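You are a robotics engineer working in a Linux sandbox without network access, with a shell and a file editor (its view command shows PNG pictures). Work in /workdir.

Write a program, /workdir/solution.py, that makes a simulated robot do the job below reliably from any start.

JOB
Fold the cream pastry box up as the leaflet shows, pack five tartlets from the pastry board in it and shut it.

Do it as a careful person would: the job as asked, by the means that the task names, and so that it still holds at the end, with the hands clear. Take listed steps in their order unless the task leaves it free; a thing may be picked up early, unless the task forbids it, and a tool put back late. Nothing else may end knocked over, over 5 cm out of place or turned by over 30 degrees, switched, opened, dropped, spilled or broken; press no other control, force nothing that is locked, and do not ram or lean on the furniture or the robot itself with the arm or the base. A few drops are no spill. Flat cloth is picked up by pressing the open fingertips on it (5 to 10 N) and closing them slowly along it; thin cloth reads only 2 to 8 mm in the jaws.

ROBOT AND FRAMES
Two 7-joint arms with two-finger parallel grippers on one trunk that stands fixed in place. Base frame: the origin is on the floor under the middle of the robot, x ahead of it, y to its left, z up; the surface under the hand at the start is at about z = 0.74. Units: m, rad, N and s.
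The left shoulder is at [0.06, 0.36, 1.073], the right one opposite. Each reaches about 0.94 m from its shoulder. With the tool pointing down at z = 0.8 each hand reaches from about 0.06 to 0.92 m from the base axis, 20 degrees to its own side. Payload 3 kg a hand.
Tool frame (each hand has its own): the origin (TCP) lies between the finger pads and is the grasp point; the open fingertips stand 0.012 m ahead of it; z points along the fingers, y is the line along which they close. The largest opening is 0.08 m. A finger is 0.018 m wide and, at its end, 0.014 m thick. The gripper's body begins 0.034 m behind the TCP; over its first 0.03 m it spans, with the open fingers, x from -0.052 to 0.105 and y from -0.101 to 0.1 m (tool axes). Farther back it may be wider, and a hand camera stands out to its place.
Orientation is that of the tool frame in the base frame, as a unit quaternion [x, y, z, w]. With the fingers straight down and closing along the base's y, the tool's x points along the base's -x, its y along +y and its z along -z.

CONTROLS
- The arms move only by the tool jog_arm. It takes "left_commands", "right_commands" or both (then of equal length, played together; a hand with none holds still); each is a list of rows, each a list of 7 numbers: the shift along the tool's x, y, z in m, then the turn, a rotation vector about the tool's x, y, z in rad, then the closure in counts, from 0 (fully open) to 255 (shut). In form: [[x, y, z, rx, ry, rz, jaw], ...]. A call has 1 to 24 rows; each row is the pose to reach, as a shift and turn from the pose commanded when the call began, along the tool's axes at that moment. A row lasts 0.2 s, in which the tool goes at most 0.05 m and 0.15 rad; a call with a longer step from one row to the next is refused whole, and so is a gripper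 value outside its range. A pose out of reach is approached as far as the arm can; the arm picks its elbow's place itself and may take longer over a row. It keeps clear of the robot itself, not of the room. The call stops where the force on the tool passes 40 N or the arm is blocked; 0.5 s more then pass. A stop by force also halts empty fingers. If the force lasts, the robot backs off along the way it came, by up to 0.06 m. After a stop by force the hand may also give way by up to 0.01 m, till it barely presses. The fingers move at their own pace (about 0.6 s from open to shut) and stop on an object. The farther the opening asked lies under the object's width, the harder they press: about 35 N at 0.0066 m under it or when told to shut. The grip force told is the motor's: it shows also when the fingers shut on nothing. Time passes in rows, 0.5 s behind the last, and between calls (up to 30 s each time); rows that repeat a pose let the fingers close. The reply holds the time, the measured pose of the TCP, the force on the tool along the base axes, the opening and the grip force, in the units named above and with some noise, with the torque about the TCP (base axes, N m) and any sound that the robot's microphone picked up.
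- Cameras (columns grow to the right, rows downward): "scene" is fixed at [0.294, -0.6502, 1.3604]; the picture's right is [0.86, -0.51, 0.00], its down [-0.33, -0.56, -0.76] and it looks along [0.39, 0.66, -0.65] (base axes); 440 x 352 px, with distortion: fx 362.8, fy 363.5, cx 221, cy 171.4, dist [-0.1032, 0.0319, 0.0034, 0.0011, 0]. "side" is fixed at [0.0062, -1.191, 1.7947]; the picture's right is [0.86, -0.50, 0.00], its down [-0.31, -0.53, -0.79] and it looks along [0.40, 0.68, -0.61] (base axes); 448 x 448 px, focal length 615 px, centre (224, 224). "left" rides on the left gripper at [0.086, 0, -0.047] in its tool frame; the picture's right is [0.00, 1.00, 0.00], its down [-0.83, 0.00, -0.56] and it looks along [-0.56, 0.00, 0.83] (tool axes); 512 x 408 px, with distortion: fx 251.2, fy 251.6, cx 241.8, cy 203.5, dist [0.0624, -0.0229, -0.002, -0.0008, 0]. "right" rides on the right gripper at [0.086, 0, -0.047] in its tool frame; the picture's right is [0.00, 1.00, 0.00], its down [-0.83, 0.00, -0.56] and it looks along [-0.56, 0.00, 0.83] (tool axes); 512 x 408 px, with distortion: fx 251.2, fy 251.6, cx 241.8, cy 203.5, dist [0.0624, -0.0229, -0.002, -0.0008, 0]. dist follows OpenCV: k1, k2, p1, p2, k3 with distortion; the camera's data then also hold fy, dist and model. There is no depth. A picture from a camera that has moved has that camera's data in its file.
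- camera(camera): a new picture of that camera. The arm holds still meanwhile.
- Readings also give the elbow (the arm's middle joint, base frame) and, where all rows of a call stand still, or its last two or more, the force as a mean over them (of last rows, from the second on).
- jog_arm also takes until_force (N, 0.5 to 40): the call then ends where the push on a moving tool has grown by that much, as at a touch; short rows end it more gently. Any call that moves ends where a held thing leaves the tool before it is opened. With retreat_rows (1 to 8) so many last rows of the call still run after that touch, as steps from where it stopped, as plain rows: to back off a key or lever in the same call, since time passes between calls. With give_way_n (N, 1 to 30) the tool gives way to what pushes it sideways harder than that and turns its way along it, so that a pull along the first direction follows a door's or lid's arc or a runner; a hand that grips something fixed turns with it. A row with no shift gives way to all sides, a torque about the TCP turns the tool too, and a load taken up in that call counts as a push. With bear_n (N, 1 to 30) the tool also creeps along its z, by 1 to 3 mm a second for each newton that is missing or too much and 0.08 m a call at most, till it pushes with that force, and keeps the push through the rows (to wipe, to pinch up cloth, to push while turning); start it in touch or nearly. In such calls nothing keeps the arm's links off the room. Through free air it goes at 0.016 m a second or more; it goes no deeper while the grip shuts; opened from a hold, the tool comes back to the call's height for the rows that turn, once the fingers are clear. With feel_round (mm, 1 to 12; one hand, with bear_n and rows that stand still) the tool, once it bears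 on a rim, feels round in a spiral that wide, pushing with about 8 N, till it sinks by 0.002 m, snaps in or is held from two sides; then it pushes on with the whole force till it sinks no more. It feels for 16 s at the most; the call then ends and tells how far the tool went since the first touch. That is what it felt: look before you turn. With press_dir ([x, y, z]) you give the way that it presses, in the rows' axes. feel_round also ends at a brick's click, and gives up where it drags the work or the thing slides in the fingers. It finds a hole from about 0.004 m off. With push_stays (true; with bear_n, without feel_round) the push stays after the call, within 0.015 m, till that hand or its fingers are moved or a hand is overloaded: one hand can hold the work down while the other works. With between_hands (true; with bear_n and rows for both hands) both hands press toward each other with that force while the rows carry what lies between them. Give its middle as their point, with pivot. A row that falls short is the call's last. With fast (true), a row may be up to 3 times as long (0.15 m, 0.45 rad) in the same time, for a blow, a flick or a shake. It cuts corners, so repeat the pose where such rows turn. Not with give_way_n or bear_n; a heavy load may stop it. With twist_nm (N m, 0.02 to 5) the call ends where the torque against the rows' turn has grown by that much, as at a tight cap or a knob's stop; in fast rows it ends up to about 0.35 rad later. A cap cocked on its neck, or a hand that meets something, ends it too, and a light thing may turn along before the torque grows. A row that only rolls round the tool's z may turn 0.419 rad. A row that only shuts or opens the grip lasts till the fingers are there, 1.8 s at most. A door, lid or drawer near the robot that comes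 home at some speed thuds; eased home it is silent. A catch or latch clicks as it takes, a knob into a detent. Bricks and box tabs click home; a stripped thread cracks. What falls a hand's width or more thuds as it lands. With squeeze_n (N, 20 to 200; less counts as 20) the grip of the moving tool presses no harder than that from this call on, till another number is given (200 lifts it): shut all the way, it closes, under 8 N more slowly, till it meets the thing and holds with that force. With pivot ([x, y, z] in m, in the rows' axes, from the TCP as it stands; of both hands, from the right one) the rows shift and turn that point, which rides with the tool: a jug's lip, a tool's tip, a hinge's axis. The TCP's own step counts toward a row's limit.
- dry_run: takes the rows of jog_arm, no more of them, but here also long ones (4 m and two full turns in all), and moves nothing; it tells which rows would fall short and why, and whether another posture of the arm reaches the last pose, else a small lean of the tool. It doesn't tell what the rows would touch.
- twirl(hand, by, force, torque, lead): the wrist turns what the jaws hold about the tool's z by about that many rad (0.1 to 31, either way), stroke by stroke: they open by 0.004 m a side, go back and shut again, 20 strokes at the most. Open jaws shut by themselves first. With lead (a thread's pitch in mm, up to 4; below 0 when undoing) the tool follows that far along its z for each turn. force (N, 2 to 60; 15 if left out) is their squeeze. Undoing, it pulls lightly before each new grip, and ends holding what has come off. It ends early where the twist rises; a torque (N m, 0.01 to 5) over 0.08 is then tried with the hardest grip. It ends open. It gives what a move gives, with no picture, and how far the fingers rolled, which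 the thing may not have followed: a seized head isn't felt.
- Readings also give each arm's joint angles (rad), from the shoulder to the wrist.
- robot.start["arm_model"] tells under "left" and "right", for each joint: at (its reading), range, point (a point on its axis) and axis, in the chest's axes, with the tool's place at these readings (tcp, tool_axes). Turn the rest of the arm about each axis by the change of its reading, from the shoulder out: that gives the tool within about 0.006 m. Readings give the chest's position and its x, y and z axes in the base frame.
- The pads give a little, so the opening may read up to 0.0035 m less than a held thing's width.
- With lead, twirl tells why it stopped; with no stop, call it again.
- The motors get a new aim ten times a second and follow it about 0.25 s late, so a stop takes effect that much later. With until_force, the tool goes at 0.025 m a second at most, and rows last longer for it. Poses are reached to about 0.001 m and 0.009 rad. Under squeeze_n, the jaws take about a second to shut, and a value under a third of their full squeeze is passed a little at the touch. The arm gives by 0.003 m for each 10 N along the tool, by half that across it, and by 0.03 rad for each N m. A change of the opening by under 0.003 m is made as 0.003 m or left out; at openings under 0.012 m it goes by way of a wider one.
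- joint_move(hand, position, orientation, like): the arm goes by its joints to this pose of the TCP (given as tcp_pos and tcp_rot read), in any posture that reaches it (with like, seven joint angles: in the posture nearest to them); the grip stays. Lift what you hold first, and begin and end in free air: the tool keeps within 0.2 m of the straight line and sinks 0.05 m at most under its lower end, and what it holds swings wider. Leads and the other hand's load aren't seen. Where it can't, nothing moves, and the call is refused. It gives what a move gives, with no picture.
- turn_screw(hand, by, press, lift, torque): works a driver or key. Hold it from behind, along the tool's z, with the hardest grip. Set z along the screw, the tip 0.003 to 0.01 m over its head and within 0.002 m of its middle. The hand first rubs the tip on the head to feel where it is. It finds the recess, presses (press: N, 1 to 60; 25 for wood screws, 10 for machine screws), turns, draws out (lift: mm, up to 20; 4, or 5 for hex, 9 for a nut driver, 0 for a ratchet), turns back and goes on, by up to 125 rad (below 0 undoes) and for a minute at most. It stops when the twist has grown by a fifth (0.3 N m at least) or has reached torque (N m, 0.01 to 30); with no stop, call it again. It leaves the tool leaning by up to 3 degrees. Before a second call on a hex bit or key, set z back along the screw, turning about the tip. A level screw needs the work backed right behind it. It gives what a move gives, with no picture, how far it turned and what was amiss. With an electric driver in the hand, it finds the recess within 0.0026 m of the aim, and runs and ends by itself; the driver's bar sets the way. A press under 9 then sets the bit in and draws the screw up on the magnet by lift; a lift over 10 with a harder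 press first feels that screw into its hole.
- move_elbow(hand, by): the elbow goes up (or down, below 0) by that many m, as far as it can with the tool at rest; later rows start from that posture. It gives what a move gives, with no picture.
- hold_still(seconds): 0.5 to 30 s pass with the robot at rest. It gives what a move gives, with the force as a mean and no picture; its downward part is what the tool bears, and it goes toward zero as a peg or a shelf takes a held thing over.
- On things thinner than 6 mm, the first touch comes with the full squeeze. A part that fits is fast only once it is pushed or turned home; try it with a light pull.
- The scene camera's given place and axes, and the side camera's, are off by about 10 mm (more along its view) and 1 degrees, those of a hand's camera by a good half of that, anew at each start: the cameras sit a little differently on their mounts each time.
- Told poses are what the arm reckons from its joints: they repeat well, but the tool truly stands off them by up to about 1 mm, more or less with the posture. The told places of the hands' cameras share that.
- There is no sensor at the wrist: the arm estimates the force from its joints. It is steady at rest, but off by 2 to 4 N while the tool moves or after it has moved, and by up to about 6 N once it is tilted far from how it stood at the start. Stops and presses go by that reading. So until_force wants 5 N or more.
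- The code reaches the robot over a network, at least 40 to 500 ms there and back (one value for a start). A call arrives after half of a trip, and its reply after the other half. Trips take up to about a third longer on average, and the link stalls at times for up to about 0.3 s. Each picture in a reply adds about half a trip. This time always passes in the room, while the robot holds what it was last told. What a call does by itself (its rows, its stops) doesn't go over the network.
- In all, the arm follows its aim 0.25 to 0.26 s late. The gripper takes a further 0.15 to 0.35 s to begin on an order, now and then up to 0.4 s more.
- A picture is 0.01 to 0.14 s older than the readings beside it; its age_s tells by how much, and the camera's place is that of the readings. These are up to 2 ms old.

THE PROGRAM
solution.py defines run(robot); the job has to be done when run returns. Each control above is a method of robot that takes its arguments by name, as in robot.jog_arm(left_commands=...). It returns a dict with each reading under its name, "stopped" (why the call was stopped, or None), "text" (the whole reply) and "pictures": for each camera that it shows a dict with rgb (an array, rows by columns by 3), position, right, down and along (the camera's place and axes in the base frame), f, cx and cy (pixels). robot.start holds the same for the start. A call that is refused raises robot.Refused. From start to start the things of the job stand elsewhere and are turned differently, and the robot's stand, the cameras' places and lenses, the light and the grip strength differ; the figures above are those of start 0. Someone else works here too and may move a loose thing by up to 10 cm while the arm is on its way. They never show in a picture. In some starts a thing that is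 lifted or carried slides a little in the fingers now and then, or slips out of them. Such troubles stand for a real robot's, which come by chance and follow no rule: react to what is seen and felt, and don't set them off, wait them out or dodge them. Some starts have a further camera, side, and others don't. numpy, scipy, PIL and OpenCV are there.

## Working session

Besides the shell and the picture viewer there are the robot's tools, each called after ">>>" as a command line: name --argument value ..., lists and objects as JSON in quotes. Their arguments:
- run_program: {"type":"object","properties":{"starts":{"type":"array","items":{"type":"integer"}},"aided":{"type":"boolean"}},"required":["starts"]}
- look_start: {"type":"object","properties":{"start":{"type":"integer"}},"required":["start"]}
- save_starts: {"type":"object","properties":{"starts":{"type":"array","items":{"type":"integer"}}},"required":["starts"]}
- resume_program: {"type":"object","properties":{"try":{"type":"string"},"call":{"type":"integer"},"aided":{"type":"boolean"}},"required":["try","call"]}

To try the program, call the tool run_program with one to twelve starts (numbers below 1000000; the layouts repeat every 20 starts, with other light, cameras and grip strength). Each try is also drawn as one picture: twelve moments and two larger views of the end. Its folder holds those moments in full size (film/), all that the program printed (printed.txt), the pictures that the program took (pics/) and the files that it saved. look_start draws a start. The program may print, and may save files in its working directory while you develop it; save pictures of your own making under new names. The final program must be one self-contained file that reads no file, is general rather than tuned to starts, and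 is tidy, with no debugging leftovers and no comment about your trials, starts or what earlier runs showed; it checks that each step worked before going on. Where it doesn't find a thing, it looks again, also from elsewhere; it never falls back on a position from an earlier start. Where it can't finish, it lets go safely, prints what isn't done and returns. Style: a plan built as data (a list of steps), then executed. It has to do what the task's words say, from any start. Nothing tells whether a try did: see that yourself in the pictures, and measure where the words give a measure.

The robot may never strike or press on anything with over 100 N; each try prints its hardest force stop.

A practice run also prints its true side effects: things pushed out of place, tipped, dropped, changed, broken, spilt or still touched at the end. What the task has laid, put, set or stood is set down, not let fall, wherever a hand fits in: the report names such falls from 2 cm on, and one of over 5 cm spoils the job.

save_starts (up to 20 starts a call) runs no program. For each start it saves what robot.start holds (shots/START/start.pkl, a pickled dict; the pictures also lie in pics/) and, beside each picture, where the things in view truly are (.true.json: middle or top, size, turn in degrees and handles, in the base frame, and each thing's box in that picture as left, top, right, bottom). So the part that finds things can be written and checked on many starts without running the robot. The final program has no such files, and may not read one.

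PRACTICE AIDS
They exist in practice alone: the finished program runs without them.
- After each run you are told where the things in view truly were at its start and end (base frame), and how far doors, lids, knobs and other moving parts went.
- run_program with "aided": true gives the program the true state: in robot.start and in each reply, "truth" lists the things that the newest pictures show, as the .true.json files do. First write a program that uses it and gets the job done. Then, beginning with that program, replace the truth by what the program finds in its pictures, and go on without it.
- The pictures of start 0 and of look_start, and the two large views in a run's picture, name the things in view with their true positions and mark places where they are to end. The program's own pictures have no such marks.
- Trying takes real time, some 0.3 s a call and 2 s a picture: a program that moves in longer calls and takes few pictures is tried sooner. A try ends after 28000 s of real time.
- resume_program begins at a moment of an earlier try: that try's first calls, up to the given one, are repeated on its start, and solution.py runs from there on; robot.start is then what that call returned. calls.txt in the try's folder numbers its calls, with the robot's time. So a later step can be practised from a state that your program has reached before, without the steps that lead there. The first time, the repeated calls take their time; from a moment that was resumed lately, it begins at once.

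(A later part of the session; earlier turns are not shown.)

View /workdir/tmp/a.png

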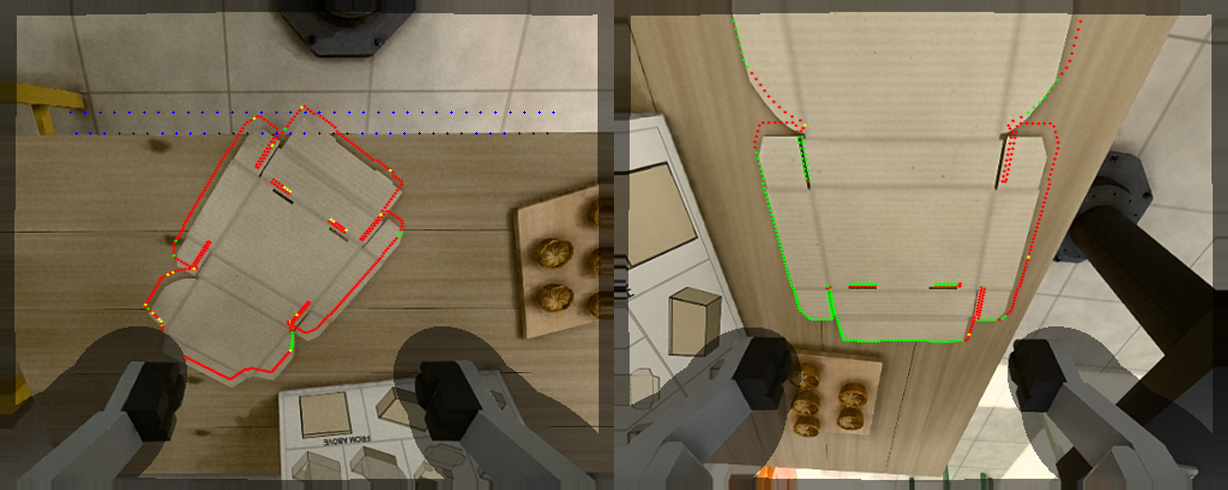

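```bash
cd /workdir && ls && wc -l src/*.py && cat src/a_base.py src/b_box.py
```

```text
cfg.py
clr.py
d1.py
dev.py
e.py
e2.py
e3.py
e4.py
e5.py
e6.py
e7.py
e8.py
ed.py
f.sh
g.sh
joints.txt
kin.py
lib0.py
mk.py
mk2.py
mt.py
ops.py
pics
runs
shots
show.sh
sim.py
solution.py
src
start0
state.txt
t1.py
tk.py
tmp
tools.py
v1.py
v2.py
v3.py
v4.py
v5.py
v6.py
v7.py
v8.py
vt.py
x.py
   61 src/a_base.py
  125 src/b_box.py
  341 src/c_see.py
   66 src/d_table.py
  112 src/e_arms.py
  701 src/f_job.py
   41 src/g_plan.py
 1447 total
"""Folds a pastry box from its flat blank, packs five tartlets in it and shuts it.

Lengths are in mm and angles in degrees. PLAN, at the end, lists the steps; after each one the
hand cameras measure where the box stands and at what angles its creases rest.
"""
from collections import namedtuple

import cv2
import numpy as np
from scipy.spatial.transform import Rotation

X, Y, Z = np.eye(3)
HANDS = ('left', 'right')
TIP = 12.0  # the fingertips stand this far ahead of the TCP
PAD = 8.5  # half a finger's width

Pose = namedtuple('Pose', 'at axes gap')


class Failed(Exception):
    """A step went wrong; it may be tried again."""


def sin(angle):
    return np.sin(np.radians(angle))


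def cos(angle):
    return np.cos(np.radians(angle))


def wrap(angle):
    return (angle + 180) % 360 - 180


def norm(vector):
    return float(np.linalg.norm(vector))


def heading(angle):
    return np.array([cos(angle), sin(angle), 0])


def bearing(vector):
    return np.degrees(np.arctan2(vector[1], vector[0]))


def turn(axis, angle):
    """Rotation matrix about a unit axis."""
    cross = np.array([[0, -axis[2], axis[1]], [axis[2], 0, -axis[0]], [-axis[1], axis[0], 0]])
    return np.eye(3) + sin(angle) * cross + (1 - cos(angle)) * cross @ cross


def leaning(side, lean):
    """Axes of a tool that points down, its camera toward side and its body leaned that way."""
    x, z = side * cos(lean) - Z * sin(lean), -Z * cos(lean) - side * sin(lean)
    return np.column_stack([x, np.cross(z, x), z])


def shifted(pose, shift):
    return pose._replace(at=pose.at + shift)
# ---------------------------------------------------------------------------
# The box: its die-cut outline and where its panels are at given fold angles
# ---------------------------------------------------------------------------
# Box frame: origin on the table under the middle of the base, +y toward the lid.
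# 'near' and 'far' panels lie at +x and -x. Outlines start with their crease.

CARD = 3.0
SPRING = 0.58  # share of a right-angled fold that stays when it is let go


def symmetric(half):
    """Outline that is mirrored about x = 0."""
    return [(-half[0][0], half[0][1])] + half + [(-x, y) for x, y in half[:0:-1]]


def both_sides(name, parent, axis, outline):
    return {f'{side} {name}': (parent.format(side), (axis[0], axis[1] * s, 0), [(s * x, y) for x, y in outline])
            for side, s in (('near', 1), ('far', -1))}


PANELS = {  # name: (parent, crease axis, outline)
    'base': (None, None, symmetric([(96.5, -74), (96.5, 74)])),
    **both_sides('side', 'base', (0, -1), [(96.5, -71), (96.5, 71), (144.5, 71), (144.5, -71)]),
    **both_sides('front ear', '{} side', (-1, 0),
                 [(100.3, -71), (142.6, -71), (142.6, -112), (132, -130.7), (100.3, -130.7)]),
    **both_sides('back ear', '{} side', (1, 0), [(100, 71), (142.6, 71), (142.6, 107), (132, 126.5), (100, 126.5)]),
    'front wall': ('base', (-1, 0, 0), symmetric([(96.5, -74), (96.5, -122)])),
    'wall top': ('front wall', (-1, 0, 0), symmetric([(94.5, -122), (94.5, -129)])),
    'inner wall': ('wall top', (-1, 0, 0), symmetric([(94.5, -129), (90.5, -175)])),
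    **both_sides('tab', 'inner wall', (-1, 0), [(36, -175), (71, -175), (71, -178), (36, -178)]),
    'back wall': ('base', (1, 0, 0), symmetric([(96.5, 74), (96.5, 122)])),
    'lid': ('back wall', (1, 0, 0), symmetric([(92, 122), (92, 260)])),
    'flap': ('lid', (1, 0, 0), symmetric([(87, 260), (75.7, 300)])),
    **both_sides('wing', 'lid', (0, -1), [(92, 127), (92, 253), (132, 239), (132, 172), (117.5, 145.7), (105.4, 133.3)]),
}
NAMES = list(PANELS)
CREASES = [name for name in NAMES[1:] if 'tab' not in name]


class Box:
    """Place on the table and fold angles of the box."""

    def __init__(self, x, y, yaw, table, folds=None):
        self.x, self.y, self.yaw, self.table = x, y, yaw, table
        self.folds = dict(folds or dict.fromkeys(NAMES[1:], 0.0))

    def copy(self):
        return Box(self.x, self.y, self.yaw, self.table, self.folds)

    def add(self, key, amount):
        if key in self.folds:
            self.folds[key] += amount
        else:
            setattr(self, key, getattr(self, key) + amount)

    @property
    def origin(self):
        return np.array([self.x, self.y, self.table])

    @property
    def axes(self):
        return turn(Z, self.yaw)

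    def world(self, point):
        return self.origin + self.axes @ point

    def local(self, point):
        return (point - self.origin) @ self.axes

    def distance(self, other):
        """Roughly how far the rim stands from that of the other box."""
        return norm(self.origin - other.origin) + 2.5 * abs(wrap(self.yaw - other.yaw))

    def panels(self):
        """Turn and shift that carry each panel from the flat blank to its place."""
        placed = {'base': (self.axes, self.origin + Z * CARD / 2)}
        for name, (parent, axis, outline) in list(PANELS.items())[1:]:
            (rot, shift), fold, hinge = placed[parent], turn(axis, self.folds[name]), np.array([*outline[0], 0])
            placed[name] = rot @ fold, shift + rot @ (hinge - fold @ hinge)
        return np.array([r for r, _ in placed.values()]), np.array([t for _, t in placed.values()])

    def pose(self, point, side, gap=80, lean=0, across=X, tilt=0, pad=0):
        """A hand with its camera toward side, its jaws along across and the lowest point of its tips at point.

        The point lies midway between the fingers, or with pad = 1 or -1 on the pad toward or against across.
        tilt rolls the hand so that the finger toward across rises.
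        """
        roll = turn(np.cross(across, Z), tilt)
        axes = roll @ leaning(side, lean)
        tcp = np.array(point, float) - roll @ across * pad * gap / 2 - axes[:, 2] * TIP + Z * PAD * abs(sin(lean))
        return Pose(self.world(tcp), self.axes @ axes, gap)

    def corner(self, point, side, gap=80, lean=0):
        """A hand leaned toward side, with the corner of its tips that leads away from side at point."""
        return self.pose(point + side * PAD * cos(lean) - Z * 2 * PAD * sin(lean), side, gap, lean)

    def turned(self, pose, point, axis, angle):
        rot, point = turn(self.axes @ axis, angle), self.world(point)
        return Pose(point + rot @ (pose.at - point), rot @ pose.axes, pose.gap)


def on_panel(reach, angle):
    """Distance from the crease and height of a point on the outer face of a panel that is raised by angle."""
    return reach * cos(angle) + CARD / 2 * sin(angle), CARD / 2 * (1 - cos(angle)) + reach * sin(angle)


def on_inner_wall(top, inner, reach):
    """y and z of a point on the inner wall's outer face, with the front wall upright."""
    point = np.array([-74, 49.5]) + 7 * np.array([sin(top), cos(top)])
    angle = top + inner
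    return point + reach * np.array([sin(angle), cos(angle)]) + CARD / 2 * np.array([-cos(angle), sin(angle)])


def on_lid(back, lid, reach, off=CARD / 2):
    """A point on the lid's outer face, with the back wall's and the lid's creases at these angles."""
    angle = back + lid
    return (74 * Y + CARD / 2 * Z + 48 * (Y * cos(back) + Z * sin(back))
            + reach * (Y * cos(angle) + Z * sin(angle)) + off * (Y * sin(angle) - Z * cos(angle)))


def on_flap(lid, flap, reach):
    """A point on the flap's outer face, with the back wall upright."""
    angle = lid + flap
    return on_lid(90, lid, 138, 0) + reach * (Z * cos(angle) - Y * sin(angle)) + CARD / 2 * (
        Y * cos(angle) + Z * sin(angle))
```

```bash
cd /workdir && cat src/c_see.py
```

```text
# ---------------------------------------------------------------------------
# Seeing the box: its cut edges are matched to the edges in hand-camera pictures
# ---------------------------------------------------------------------------

SLOTS = [[(s * 36, -69.7), (s * 71, -69.7), (s * 71, -65.2), (s * 36, -65.2)] for s in (1, -1)]
# Colours: weights of log red, green and blue, and a floor that keeps shadows from counting.
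PALE = (-1, 0, 2), 12  # card is paler than wood and than its own cut edges
WARM = (1, 0, -1), 40  # pastry is warmer than wood, and wood than the floor
LIGHT = (1, 0, 0), 12  # the board is lighter than the table
EDGE = 0.06  # step of paleness per pixel that counts as a full edge
BINS = 12  # directions of edges told apart


def outward(outline):
    """Corners of an outline, its sides as vectors, and their outward normals."""
    corners = np.array(outline, float)
    sides = np.roll(corners, -1, 0) - corners
    normals = sides[:, ::-1] * (1, -1) / np.linalg.norm(sides, axis=1)[:, None]
    return corners, sides, normals * np.sign(((corners - corners.mean(0)) * normals).sum(1))[:, None]


def edge_marks():
    """Points along the card's free edges: panel, x, y, outward normal, and the fold that hides it while flat."""
    marks = []
    for panel, (name, (parent, _, outline)) in enumerate(PANELS.items()):
        creases = [(NAMES.index(child), np.array(o[:2])) for child, (p, _, o) in PANELS.items() if p == name]
        creases += [(panel, np.array(outline[:2]))] if parent else []
        for shape, sign in [(outline, 1)] + [(slot, -1) for slot in SLOTS if not parent]:
            for corner, side, normal in zip(*outward(shape)):
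                count = int(norm(side) / 5)
                for point in corner + side * (np.arange(count)[:, None] + 0.5) / max(count, 1):
                    on = [fold for fold, (a, b) in creases if norm(point - a) + norm(point - b) < norm(a - b) + 1e-3]
                    marks.append((panel, *point, *(sign * normal), on[0] if on else 0))
    return np.array(marks)


MARKS = edge_marks()
SHAPES = [outward(outline) for _, _, outline in PANELS.values()]


class Mount:
    """How a hand camera sits off its nominal place: a shift and a turn in its own axes."""

    def __init__(self):
        self.error = np.zeros(6)

    def add(self, key, amount):
        self.error[key] += amount


class View:
    """One picture, freed of distortion. Balls (centre, radius) cover the robot's own parts in it.

    brink is x and z of the table's near edge: the floor beyond it may be paler or darker than the card.
    """

    def __init__(self, picture, mount, balls=(), brink=None):
        self.mount = mount
        self.told_place = 1000 * np.array(picture['position'])
        self.told_axes = np.column_stack([picture['right'], picture['down'], picture['along']])
        self.focal = np.array([picture['f'], picture.get('fy', picture['f'])])
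        self.centre = np.array([picture['cx'], picture['cy']])
        lens = np.block([[np.diag(self.focal), self.centre[:, None]], [Z]])
        self.size = np.array(picture['rgb'].shape[1::-1])
        u, v = cv2.initUndistortRectifyMap(lens, np.array(picture.get('dist', [0.0] * 5), float), None, lens,
                                           self.size.tolist(), cv2.CV_32FC1)
        self.rgb = cv2.remap(np.float32(picture['rgb']), u, v, cv2.INTER_CUBIC, borderMode=cv2.BORDER_REPLICATE)
        self.clear = (np.minimum(u, v) > 3) & (u < self.size[0] - 4) & (v < self.size[1] - 4)
        rays = self.rays(np.dstack(np.meshgrid(*map(np.arange, self.size)))).astype(np.float32)
        for middle, radius in balls:
            offset = np.float32(middle - self.place)
            self.clear &= rays @ offset < np.sqrt(max(offset @ offset - radius ** 2, 0))
        self.floor = np.zeros(self.clear.shape, np.float32)
        if brink:
            self.floor += rays[..., 0] * (self.place[2] - brink[1]) < rays[..., 2] * (self.place[0] - brink[0])
        paleness = cv2.GaussianBlur(self.colour(*PALE), (0, 0), 0.7)
        self.slope = np.dstack([cv2.Scharr(paleness, -1, 1, 0), cv2.Scharr(paleness, -1, 0, 1)]) / 32
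        self.slope *= self.clear[..., None]

    @property
    def place(self):
        return self.told_place + self.told_axes @ self.mount.error[:3]

    @property
    def axes(self):
        return self.told_axes @ Rotation.from_rotvec(self.mount.error[3:], degrees=True).as_matrix()

    def colour(self, weights, floor):
        return np.log(np.maximum(self.rgb, 0) + floor) @ np.float32(weights)

    def pixels(self, points):
        seen = (points - self.place) @ self.axes
        return seen[..., :2] / np.maximum(seen[..., 2:], 1) * self.focal + self.centre

    def rays(self, pixels):
        flat = (pixels - self.centre) / self.focal
        rays = np.concatenate([flat, np.ones_like(flat[..., :1])], -1) @ self.axes.T
        return rays / np.linalg.norm(rays, axis=-1, keepdims=True)

    def ground(self, pixels, height):
        """Where these pixels lie on a level plane."""
        rays = self.rays(np.asarray(pixels, float))
        return self.place + rays * (height - self.place[2]) / np.minimum(rays[..., 2:], -1e-3)

    def read(self, image, pixels):
        pixels = np.float32(pixels).reshape(len(pixels), -1, 2)
        return cv2.remap(image, pixels[..., 0], pixels[..., 1], cv2.INTER_LINEAR)

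    def shows(self, pixels):
        u, v = np.clip(np.rint(pixels), 0, self.size - 1).astype(int).T
        return self.clear[v, u]

    def steps(self, pixels, normals, offsets):
        """Strength of the edges that rise along the normals, at these offsets from the pixels."""
        slope = self.read(self.slope, pixels[:, None] + offsets[:, None] * normals[:, None])
        across = (slope * normals[:, None]).sum(-1)
        across = np.maximum(across, -across * self.read(self.floor, pixels))
        return across * np.clip(5 * across / (np.linalg.norm(slope, axis=-1) + 1e-6) - 3.7, 0, 1)

    def answers(self, spread):
        """For each direction, how well an edge within spread pixels beats chance."""
        maps, length = [], np.linalg.norm(self.slope, axis=-1) + 1e-6
        disc = cv2.getStructuringElement(cv2.MORPH_ELLIPSE, (2 * spread + 1,) * 2)
        for angle in np.arange(BINS) * 360 / BINS:
            across = self.slope @ np.float32([cos(angle), sin(angle)])
            across = np.maximum(across, -across * self.floor)
            near = cv2.dilate(np.clip(across / EDGE, 0, 1) * (across > 0.92 * length), disc)
            near = cv2.GaussianBlur(near, (0, 0), spread / 2)
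            maps.append((near - 0.2 - 0.5 * cv2.blur(near, (45, 45))) * self.clear)
        return np.array(maps)


class Edges:
    """The box's edges that a view should show. Each rises from dark to pale along its normal."""

    def __init__(self, view, box, panels=NAMES):
        rots, shifts = box.panels()
        eyes = np.einsum('nji,nj->ni', rots, view.place - shifts)
        folds = np.abs([90, *box.folds.values()])
        marks = MARKS[(folds[MARKS[:, 5].astype(int)] > 50) & np.isin(MARKS[:, 0], [NAMES.index(p) for p in panels])]
        panel = marks[:, 0].astype(int)
        face = np.outer(np.sign(eyes[panel, 2]), Z)
        middle, out = (np.column_stack([marks[:, i:i + 2], 0 * panel]) for i in (1, 3))
        sight = eyes[panel] - middle
        sight /= np.linalg.norm(sight, axis=1)[:, None]
        strip = ((sight * out).sum(1) > 0.45) & (marks[:, 5] == 0)
        rim = (np.abs(sight[:, 2]) > 0.08) & (((sight * out).sum(1) < 0) | (marks[:, 5] == 0))
        self.view, self.box = view, box
        self.panel = np.r_[panel[rim], panel[strip]]
        self.local = np.r_[(middle + face * CARD / 2)[rim], (middle - face * CARD / 2)[strip]]
        self.weight = np.r_[np.where(marks[rim, 5] == 0, 1, 0.5), np.full(strip.sum(), 0.5)]
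        along, pale = np.cross(np.r_[out[rim], out[strip]], Z), np.r_[-out[rim], -face[strip]]
        points = self.points()
        pixels = view.pixels(points)
        along, pale = (view.pixels(points + np.einsum('nij,nj->ni', rots[self.panel], d)) - pixels
                       for d in (along, pale))
        normal = along[:, ::-1] * (1, -1) / (np.linalg.norm(along, axis=1)[:, None] + 1e-9)
        self.normal = normal * np.sign((normal * pale).sum(1))[:, None]
        self.weight *= np.clip(np.linalg.norm(along, axis=1) * 2, 0, 1)
        self.keep(~self.hidden(points, rots, shifts, eyes))

    def keep(self, which):
        self.panel, self.local, self.weight, self.normal = (
            a[which] for a in (self.panel, self.local, self.weight, self.normal))
        return self

    def hidden(self, points, rots, shifts, eyes):
        hidden = np.zeros(len(points), bool)
        for panel, (corners, _, normals) in enumerate(SHAPES):
            local, eye = (points - shifts[panel]) @ rots[panel], eyes[panel]
            share = (np.sign(eye[2]) * CARD / 2 - local[:, 2]) / (eye[2] - local[:, 2] + 1e-9)
            hit = (local + share[:, None] * (eye - local))[:, :2]
            inside = (hit @ normals.T - (corners * normals).sum(1) < 0.3).all(1)
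            hidden |= inside & (share > 1e-3) & (share < 1) & (self.panel != panel)
        return hidden

    def points(self):
        rots, shifts = self.box.panels()
        return np.einsum('nij,nj->ni', rots[self.panel], self.local) + shifts[self.panel]

    def pixels(self):
        return self.view.pixels(self.points())

    def in_view(self):
        return self.keep(self.view.shows(self.pixels()))

    def support(self):
        """How much of these edges the picture shows within a pixel or so, and how much there is."""
        if not len(self.in_view().panel):
            return 0.0, 0.0
        steps = self.view.steps(self.pixels(), self.normal, np.array([-1, 0, 1])).max(1)
        return float(np.minimum(steps / EDGE, 1) @ self.weight), float(self.weight.sum())

    def lock_on(self, radius):
        """Pairs each edge point with the picture's edge across it."""
        self.target = np.zeros((0, 2))
        if not len(self.in_view().panel):
            return self
        offsets, pixels = np.arange(-radius, radius + 0.1, 0.25), self.pixels()
        steps = self.view.steps(pixels, self.normal, offsets)
        peak = (steps >= np.roll(steps, 1, 1)) & (steps >= np.roll(steps, -1, 1)) & (np.abs(offsets) < radius)
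        merit = peak * np.tanh(steps / EDGE) * np.exp(-0.7 * (offsets / radius) ** 2)
        found = merit.max(1) > 0.2
        self.target = (pixels + offsets[merit.argmax(1), None] * self.normal)[found]
        self.weight = self.weight * merit.max(1)
        return self.keep(found)

    def misses(self):
        return ((self.pixels() - self.target) * self.normal).sum(1)


def search(views, box, reach, swing, step, panels=NAMES):
    """The best place for the box within reach and swing of where it is thought to be."""
    line = np.arange(-reach, reach + 0.1, step)
    shifts = np.array([(x, y, 0) for x in line for y in line])
    totals, yaws = [], box.yaw + np.linspace(-swing, swing, 1 + 2 * int(np.ceil(2.5 * swing / step)))
    answers = [view.answers(int(np.clip(0.7 * step * view.focal[0] / norm(view.place - box.origin), 1, 6)))
               for view in views]
    for yaw in yaws:
        total = np.zeros(len(shifts))
        for view, answer in zip(views, answers):
            edges = Edges(view, Box(box.x, box.y, yaw, box.table, box.folds), panels)
            edges.keep(slice(None, None, 1 + len(edges.panel) * len(shifts) // 400000))
            seen = np.float32((edges.points() - view.place) @ view.axes) + np.float32(shifts @ view.axes)[:, None]
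            depth = np.maximum(seen[..., 2], 1)
            u, v = (np.clip(seen[..., i] / depth * np.float32(view.focal[i]) + np.float32(view.centre[i] + 0.5),
                            0, view.size[i] - 1).astype(np.int32) for i in (0, 1))
            bins = np.rint(np.arctan2(*edges.normal.T[::-1]) * BINS / (2 * np.pi)).astype(int) % BINS
            total += answer[bins, v, u] @ edges.weight
        totals.append(total)
    i, j = np.unravel_index(np.argmax(totals), np.shape(totals))
    return Box(box.x + shifts[j, 0], box.y + shifts[j, 1], yaws[i], box.table, box.folds)


def solve(edges, slack, scale):
    """One round of robust least squares. slack lists what may move: (owner, key, expected error)."""
    weight = np.concatenate([e.weight for e in edges]) / 2
    misses, slopes = np.concatenate([e.misses() for e in edges]), []
    for owner, key, _ in slack:
        owner.add(key, 0.01)
        slopes.append((np.concatenate([e.misses() for e in edges]) - misses) / 0.01)
        owner.add(key, -0.01)
    slopes, change = np.transpose(slopes), np.zeros(len(slack))
    for _ in range(6):
        trusted = slopes.T * weight / (1 + ((misses + slopes @ change) / scale) ** 2) ** 2
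        change = -np.linalg.solve(trusted @ slopes + np.diag([error ** -2.0 for _, _, error in slack]),
                                  trusted @ misses)
    for (owner, key, _), amount in zip(slack, change):
        owner.add(key, amount)


def refine(views, box, slack, panels=NAMES, radii=(4, 3, 2, 2)):
    for radius in radii:
        solve([Edges(view, box, panels).lock_on(radius) for view in views], slack, 0.3 * radius)


def loose(box):
    return [(box, 'x', 20), (box, 'y', 20), (box, 'yaw', 10)]


def support(views, box, panels=NAMES):
    """How much of the box's edges the pictures bear out, and how much of them is in view."""
    return np.sum([Edges(view, box, panels).support() for view in views], 0)


def merit(views, box, panels=NAMES):
    return support(views, box, panels) @ (1, -0.4)


def hand_balls(place, axes, gap, elbow=None):
    """Balls that cover a hand's fingers; with the elbow's place, also its body and forearm."""
    balls = [((0, s * (gap / 2 + y), z), r) for s in (1, -1)
             for y, z, r in ((8, 5, 16), (10, -6, 17), (16, -17, 18), (20, -28, 19), (20, -38, 20))]
    if elbow is None:
        return [(place + axes @ p, r) for p, r in balls]
    balls += [((0, y, -65), 42) for y in (-70, -35, 0, 35, 70)]
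    balls += [((-35, 0, -58), 28), ((88, 0, -64), 24), ((55, 0, -80), 16), ((0, 0, -130), 58), ((0, 0, -200), 62)]
    wrist = place - 230 * axes[:, 2]
    return [(place + axes @ p, r) for p, r in balls] + [(p, 85) for p in np.linspace(wrist, elbow, 6)]


def family(names):
    """These panels and all that hang on them."""
    found = set(names)
    for name, (parent, _, _) in PANELS.items():
        found |= {name} if parent in found else set()
    return [name for name in NAMES if name in found]


def scan(views, box, name, angles, doubt):
    """Sets one crease to the angle that the pictures bear out best; each degree of change costs doubt."""
    before, panels, merits = box.folds[name], family([name]), []
    for angle in angles:
        box.folds[name] = angle
        merits.append(merit(views, box, panels) - doubt * abs(angle - before))
    box.folds[name] = float(angles[np.argmax(merits)])


def fit_folds(views, box, changed):
    bent = [name for name in CREASES if name in changed or box.folds[name] > 2]
    for name in bent:
        if name in changed:
            scan(views, box, name, np.arange(0, 112, 3), 0.08)
        else:
            scan(views, box, name, box.folds[name] + np.arange(-12, 13, 3), 0.4)
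    refine(views, box, loose(box) + [(box, name, 2 if name in changed else 0.7) for name in bent], radii=(3, 2, 2))
    return box


def locate(views, guess, changed=(), reach=110, swing=25):
    """The box as the views show it, near guess; the creases in changed may have sprung back or stand at any angle."""
    steady = [name for name in NAMES if name not in family(changed)]
    guesses, boxes = [guess], []
    if len(changed) > 1:
        guesses.append(guess.copy())
        guesses[1].folds.update({name: SPRING * guess.folds[name] for name in changed})
    for guess in guesses:
        places = [search(views, box, 15, 5, 3, steady) for box in (guess, search(views, guess, reach, swing, 9, steady))]
        for box in places:
            refine(views, box, loose(box), steady)
        boxes.append(fit_folds(views, max(places, key=lambda box: merit(views, box, steady)), changed))
    return max(boxes, key=lambda box: merit(views, box))


def shown(views, box):
    found, expected = support(views, box)
    return found > 0.45 * expected and found > 40


def adjust_mounts(views, box):
    """Fits the cameras' mounts to several views of the flat blank. Tells whether all of them then agree."""
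    edges = [Edges(view, locate([view], box, reach=27, swing=5)).lock_on(3) for view in views]
    slack = loose(box) + [(mount, i, 3 if i < 3 else 0.3) for mount in {view.mount for view in views} for i in range(6)]
    for sighting in edges:
        sighting.box = box
    for scale in (50, 10):
        solve(edges, slack, scale)
    refine(views, box, slack)
    return all(np.median(np.abs(Edges(view, box).lock_on(4).misses())) < 0.8 and shown([view], box) for view in views)
```

```bash
cd /workdir && cat src/d_table.py src/e_arms.py
```

```text
# ---------------------------------------------------------------------------
# Seeing the table's edge, the pastry board and the tartlets
# ---------------------------------------------------------------------------

BOARD = (160, 250, 12)
TARTLET_RADIUS, TARTLET_HEIGHT = 25, 18


def from_above(view, colour, xs, ys, height):
    """A colour as it would lie on a level plane, by x and y; NaN where the view doesn't show it."""
    pixels = view.pixels(np.dstack([*np.meshgrid(xs, ys, indexing='ij'), np.full((len(xs), len(ys)), height)]))
    values = view.read(view.colour(*colour), pixels)
    return np.where(view.read(np.float32(view.clear), pixels) > 0.99, values, np.nan)


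def find_table_edge(view, table):
    """x of the table's near edge, where the grey floor gives way to wood."""
    xs = np.arange(300, 640, 2)
    warmth = from_above(view, WARM, xs, np.arange(-480, 200, 4), table)
    rise = np.nan_to_num(warmth[10:] - warmth[:-10])
    rises = np.clip(rise / 0.1, -1, 1).mean(1)
    if rises.max() < 0.3:
        raise Failed("the table's edge is not to be seen")
    return float(xs[5:-5][rises > 0.85 * rises.max()].mean())


def find_tartlets(view, level):
    """Middles of the tartlets that stand at this level."""
    top, xs, ys = level + TARTLET_HEIGHT, np.arange(380, 920, 2), np.arange(-350, 560, 2)
    warmth = from_above(view, WARM, xs, ys, top)
    radii = np.hypot(*np.mgrid[-18:19, -18:19]) * 2
    disc, ring = np.abs(radii - TARTLET_RADIUS + 7) < 7, np.abs(radii - TARTLET_RADIUS - 5) < 4
    warm = np.clip((np.nan_to_num(warmth) - np.nanmedian(warmth) - 0.25) / 0.3, 0, 1)
    inside, outside, whole = (cv2.filter2D(np.float32(image), -1, np.float32(shape / shape.sum()))
                              for image, shape in ((warm, disc), (warm, ring), (~np.isnan(warmth), disc)))
    fit, found = (inside - outside) * (whole > 0.9) * (inside > 0.6), []
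    while fit.max() > 0.3:
        i, j = np.unravel_index(fit.argmax(), fit.shape)
        near = np.hypot(*np.meshgrid(xs - xs[i], ys - ys[j], indexing='ij'))
        best = np.argwhere((fit > 0.95 * fit[i, j]) & (near < 10))
        middle = np.array([xs[best[:, 0]].mean(), ys[best[:, 1]].mean(), top])
        slant = (middle - view.place) * (1, 1, 0) / (view.place[2] - top)
        wall = max(TARTLET_HEIGHT * norm(slant) - 6, 0)  # how far its tapered wall shows beside its rim
        found.append(middle - Z * TARTLET_HEIGHT + slant / (norm(slant) + 1e-9) * wall / 2)
        fit[near < 40] = 0
    return found


def find_board(view, middle, reach):
    """Corners of the pastry board: a rectangle near middle that is lighter than its surroundings."""
    light, line = view.colour(*LIGHT), range(-reach, reach + 1, 5)
    corners = np.array([(-1, -1), (1, -1), (1, 1), (-1, 1)]) * BOARD[:2] / 2
    rim = np.array([(*(corner + side * share), 0, *normal, 0) for corner, side, normal in zip(*outward(corners))
                    for share in np.linspace(0.05, 0.95, 12)])
    places = middle + [(x, y, 0) for x in line for y in line]
    merits = []
    for yaw in range(0, 180, 3):
        inner, outer = (view.read(light, view.pixels(places[:, None] + (rim[:, :3] + d * rim[:, 3:]) @ turn(Z, -yaw)))
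                        for d in (-5, 5))
        merits.append(np.clip((inner - outer) / 0.15, -1, 1).mean(1))
    i, j = np.unravel_index(np.argmax(merits), np.shape(merits))
    if merits[i][j] < 0.4:
        raise Failed('the pastry board is not to be seen')
    return places[j] + corners @ turn(Z, -3 * i)[:2]


# ---------------------------------------------------------------------------
# Moving the arms
# ---------------------------------------------------------------------------

CAMERA = np.array([86, 0, -47]), 34.1  # a hand camera's place in the tool frame, and its slant
OUTWARD = {'left': Y, 'right': -Y}
SHOULDERS = {'left': np.array([60, 360, 0]), 'right': np.array([60, -360, 0])}
ELBOWS_OUT = {'left': [-0.19, 0.52, 0.75, 1.93, -0.46, 0.87, -0.77],
              'right': [-1.25, 0.65, 1.22, 2.11, -0.78, 0.94, -1.16]}


def gaze(eye, azimuth, pitch):
    """The hand whose camera is at eye, stands out toward azimuth and looks inward by pitch from straight down."""
    axes = leaning(heading(azimuth), pitch - CAMERA[1])
    return Pose(eye - axes @ CAMERA[0], axes, 80)


class Arms:
    """Plays paths of absolute poses, and keeps track of what each hand was last told."""

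    def __init__(self, robot):
        self.robot, self.now, self.clicks = robot, robot.start, 0
        self.aim = {hand: self.measured(hand) for hand in HANDS}

    def measured(self, hand):
        return Pose(1000 * np.array(self.now[f'{hand}_tcp_pos']),
                    Rotation.from_quat(self.now[f'{hand}_tcp_rot']).as_matrix(), 1000 * self.now[f'{hand}_finger_gap'])

    def give(self, hand):
        """How far the hand is pushed off its aim."""
        return self.measured(hand).at - self.aim[hand].at

    def sync(self, hand):
        self.aim[hand] = self.measured(hand)._replace(gap=self.aim[hand].gap)

    def wait(self, seconds):
        self.now = self.robot.hold_still(seconds=seconds)

    def row(self, hand, pose):
        at, axes, _ = self.aim[hand]
        return [*((pose.at - at) @ axes / 1000).tolist(),
                *Rotation.from_matrix(axes.T @ pose.axes).as_rotvec().tolist(),
                float(np.clip(255 * (1 - pose.gap / 80), 0, 255))]

    def play(self, **paths):
        """One row for each pose; a hand with a shorter path waits at its end."""
        for _ in range(40):
            count = min(max(map(len, paths.values())), 24)
            parts = {hand: (path + path[-1:] * count)[:count] for hand, path in paths.items()}
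            self.now = self.robot.jog_arm(**{f'{hand}_commands': [self.row(hand, pose) for pose in part]
                                             for hand, part in parts.items()})
            self.aim.update({hand: part[-1] for hand, part in parts.items()})
            self.clicks += self.now['text'].count('click')
            stopped = self.now['stopped'] or ('out of reach' in self.now['text'] and 'a pose is out of reach')
            if stopped:
                for hand in paths:
                    self.sync(hand)
                if 'left the tool' not in stopped:
                    raise Failed(stopped)
                count = np.argmin([sum(norm(part[i].at - self.aim[hand].at) for hand, part in parts.items())
                                   for i in range(count)])
            if count >= max(map(len, paths.values())):
                return
            paths = {hand: path[count:] or path[-1:] for hand, path in paths.items()}
            if stopped:
                paths = {hand: self.line(hand, path[:1], 12) + path[1:] for hand, path in paths.items()}
        raise Failed('a move keeps being stopped')

    def line(self, hand, way, step=45):
        """Rows that lead through the poses of way, at most step apart."""
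        rows, last = [], self.aim[hand]
        for pose in way:
            spin = Rotation.from_matrix(last.axes.T @ pose.axes).as_rotvec()
            count = int(max(1, np.ceil(norm(pose.at - last.at) / step), np.ceil(norm(spin) / 0.14)))
            rows += [Pose(last.at + (pose.at - last.at) * share,
                          last.axes @ Rotation.from_rotvec(spin * share).as_matrix(), pose.gap)
                     for share in np.arange(1, count + 1) / count]
            last = pose
        return rows

    def via(self, hand, way, step=45):
        self.play(**{hand: self.line(hand, way, step)})

    def route(self, hand, goal, safe):
        """Rows that go up to a safe height, across, and down to the goal, turning the way the wrist can."""
        start = self.aim[hand]
        up, over = (shifted(pose, Z * max(safe - pose.at[2], 0)) for pose in (start, goal))
        way = [up] if safe > start.at[2] else []
        middle = bearing(OUTWARD[hand]) + (20 if hand == 'left' else -20)
        first, last = (wrap(bearing(pose.axes[:, 0]) - middle) for pose in (start, goal))
        if abs(last - first) > 120:
            way.append(Pose((up.at + over.at) / 2, leaning(heading(middle + (first + last) / 2), 0), goal.gap))
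        return self.line(hand, way + [over, goal])

    def touch(self, hand, depth):
        """Goes down till the hand meets something, by depth at most. Tells whether it did."""
        path = self.line(hand, [shifted(self.aim[hand], -Z * depth)], 3)
        self.now = self.robot.jog_arm(until_force=8, **{f'{hand}_commands': [self.row(hand, pose) for pose in path]})
        self.sync(hand)
        return bool(self.now['stopped'])

    def elbow_out(self, hand, pose):
        self.now = self.robot.joint_move(hand=hand, position=(pose.at / 1000).tolist(), like=ELBOWS_OUT[hand],
                                         orientation=Rotation.from_matrix(pose.axes).as_quat().tolist())
        self.aim[hand] = pose._replace(gap=self.aim[hand].gap)

    def balls(self, seer):
        """What of the robot may stand in the picture of this hand's camera."""
        return [ball for hand in HANDS for ball in hand_balls(
            *self.measured(hand), None if hand == seer else 1000 * np.array(self.now[f'{hand}_elbow']))]
```

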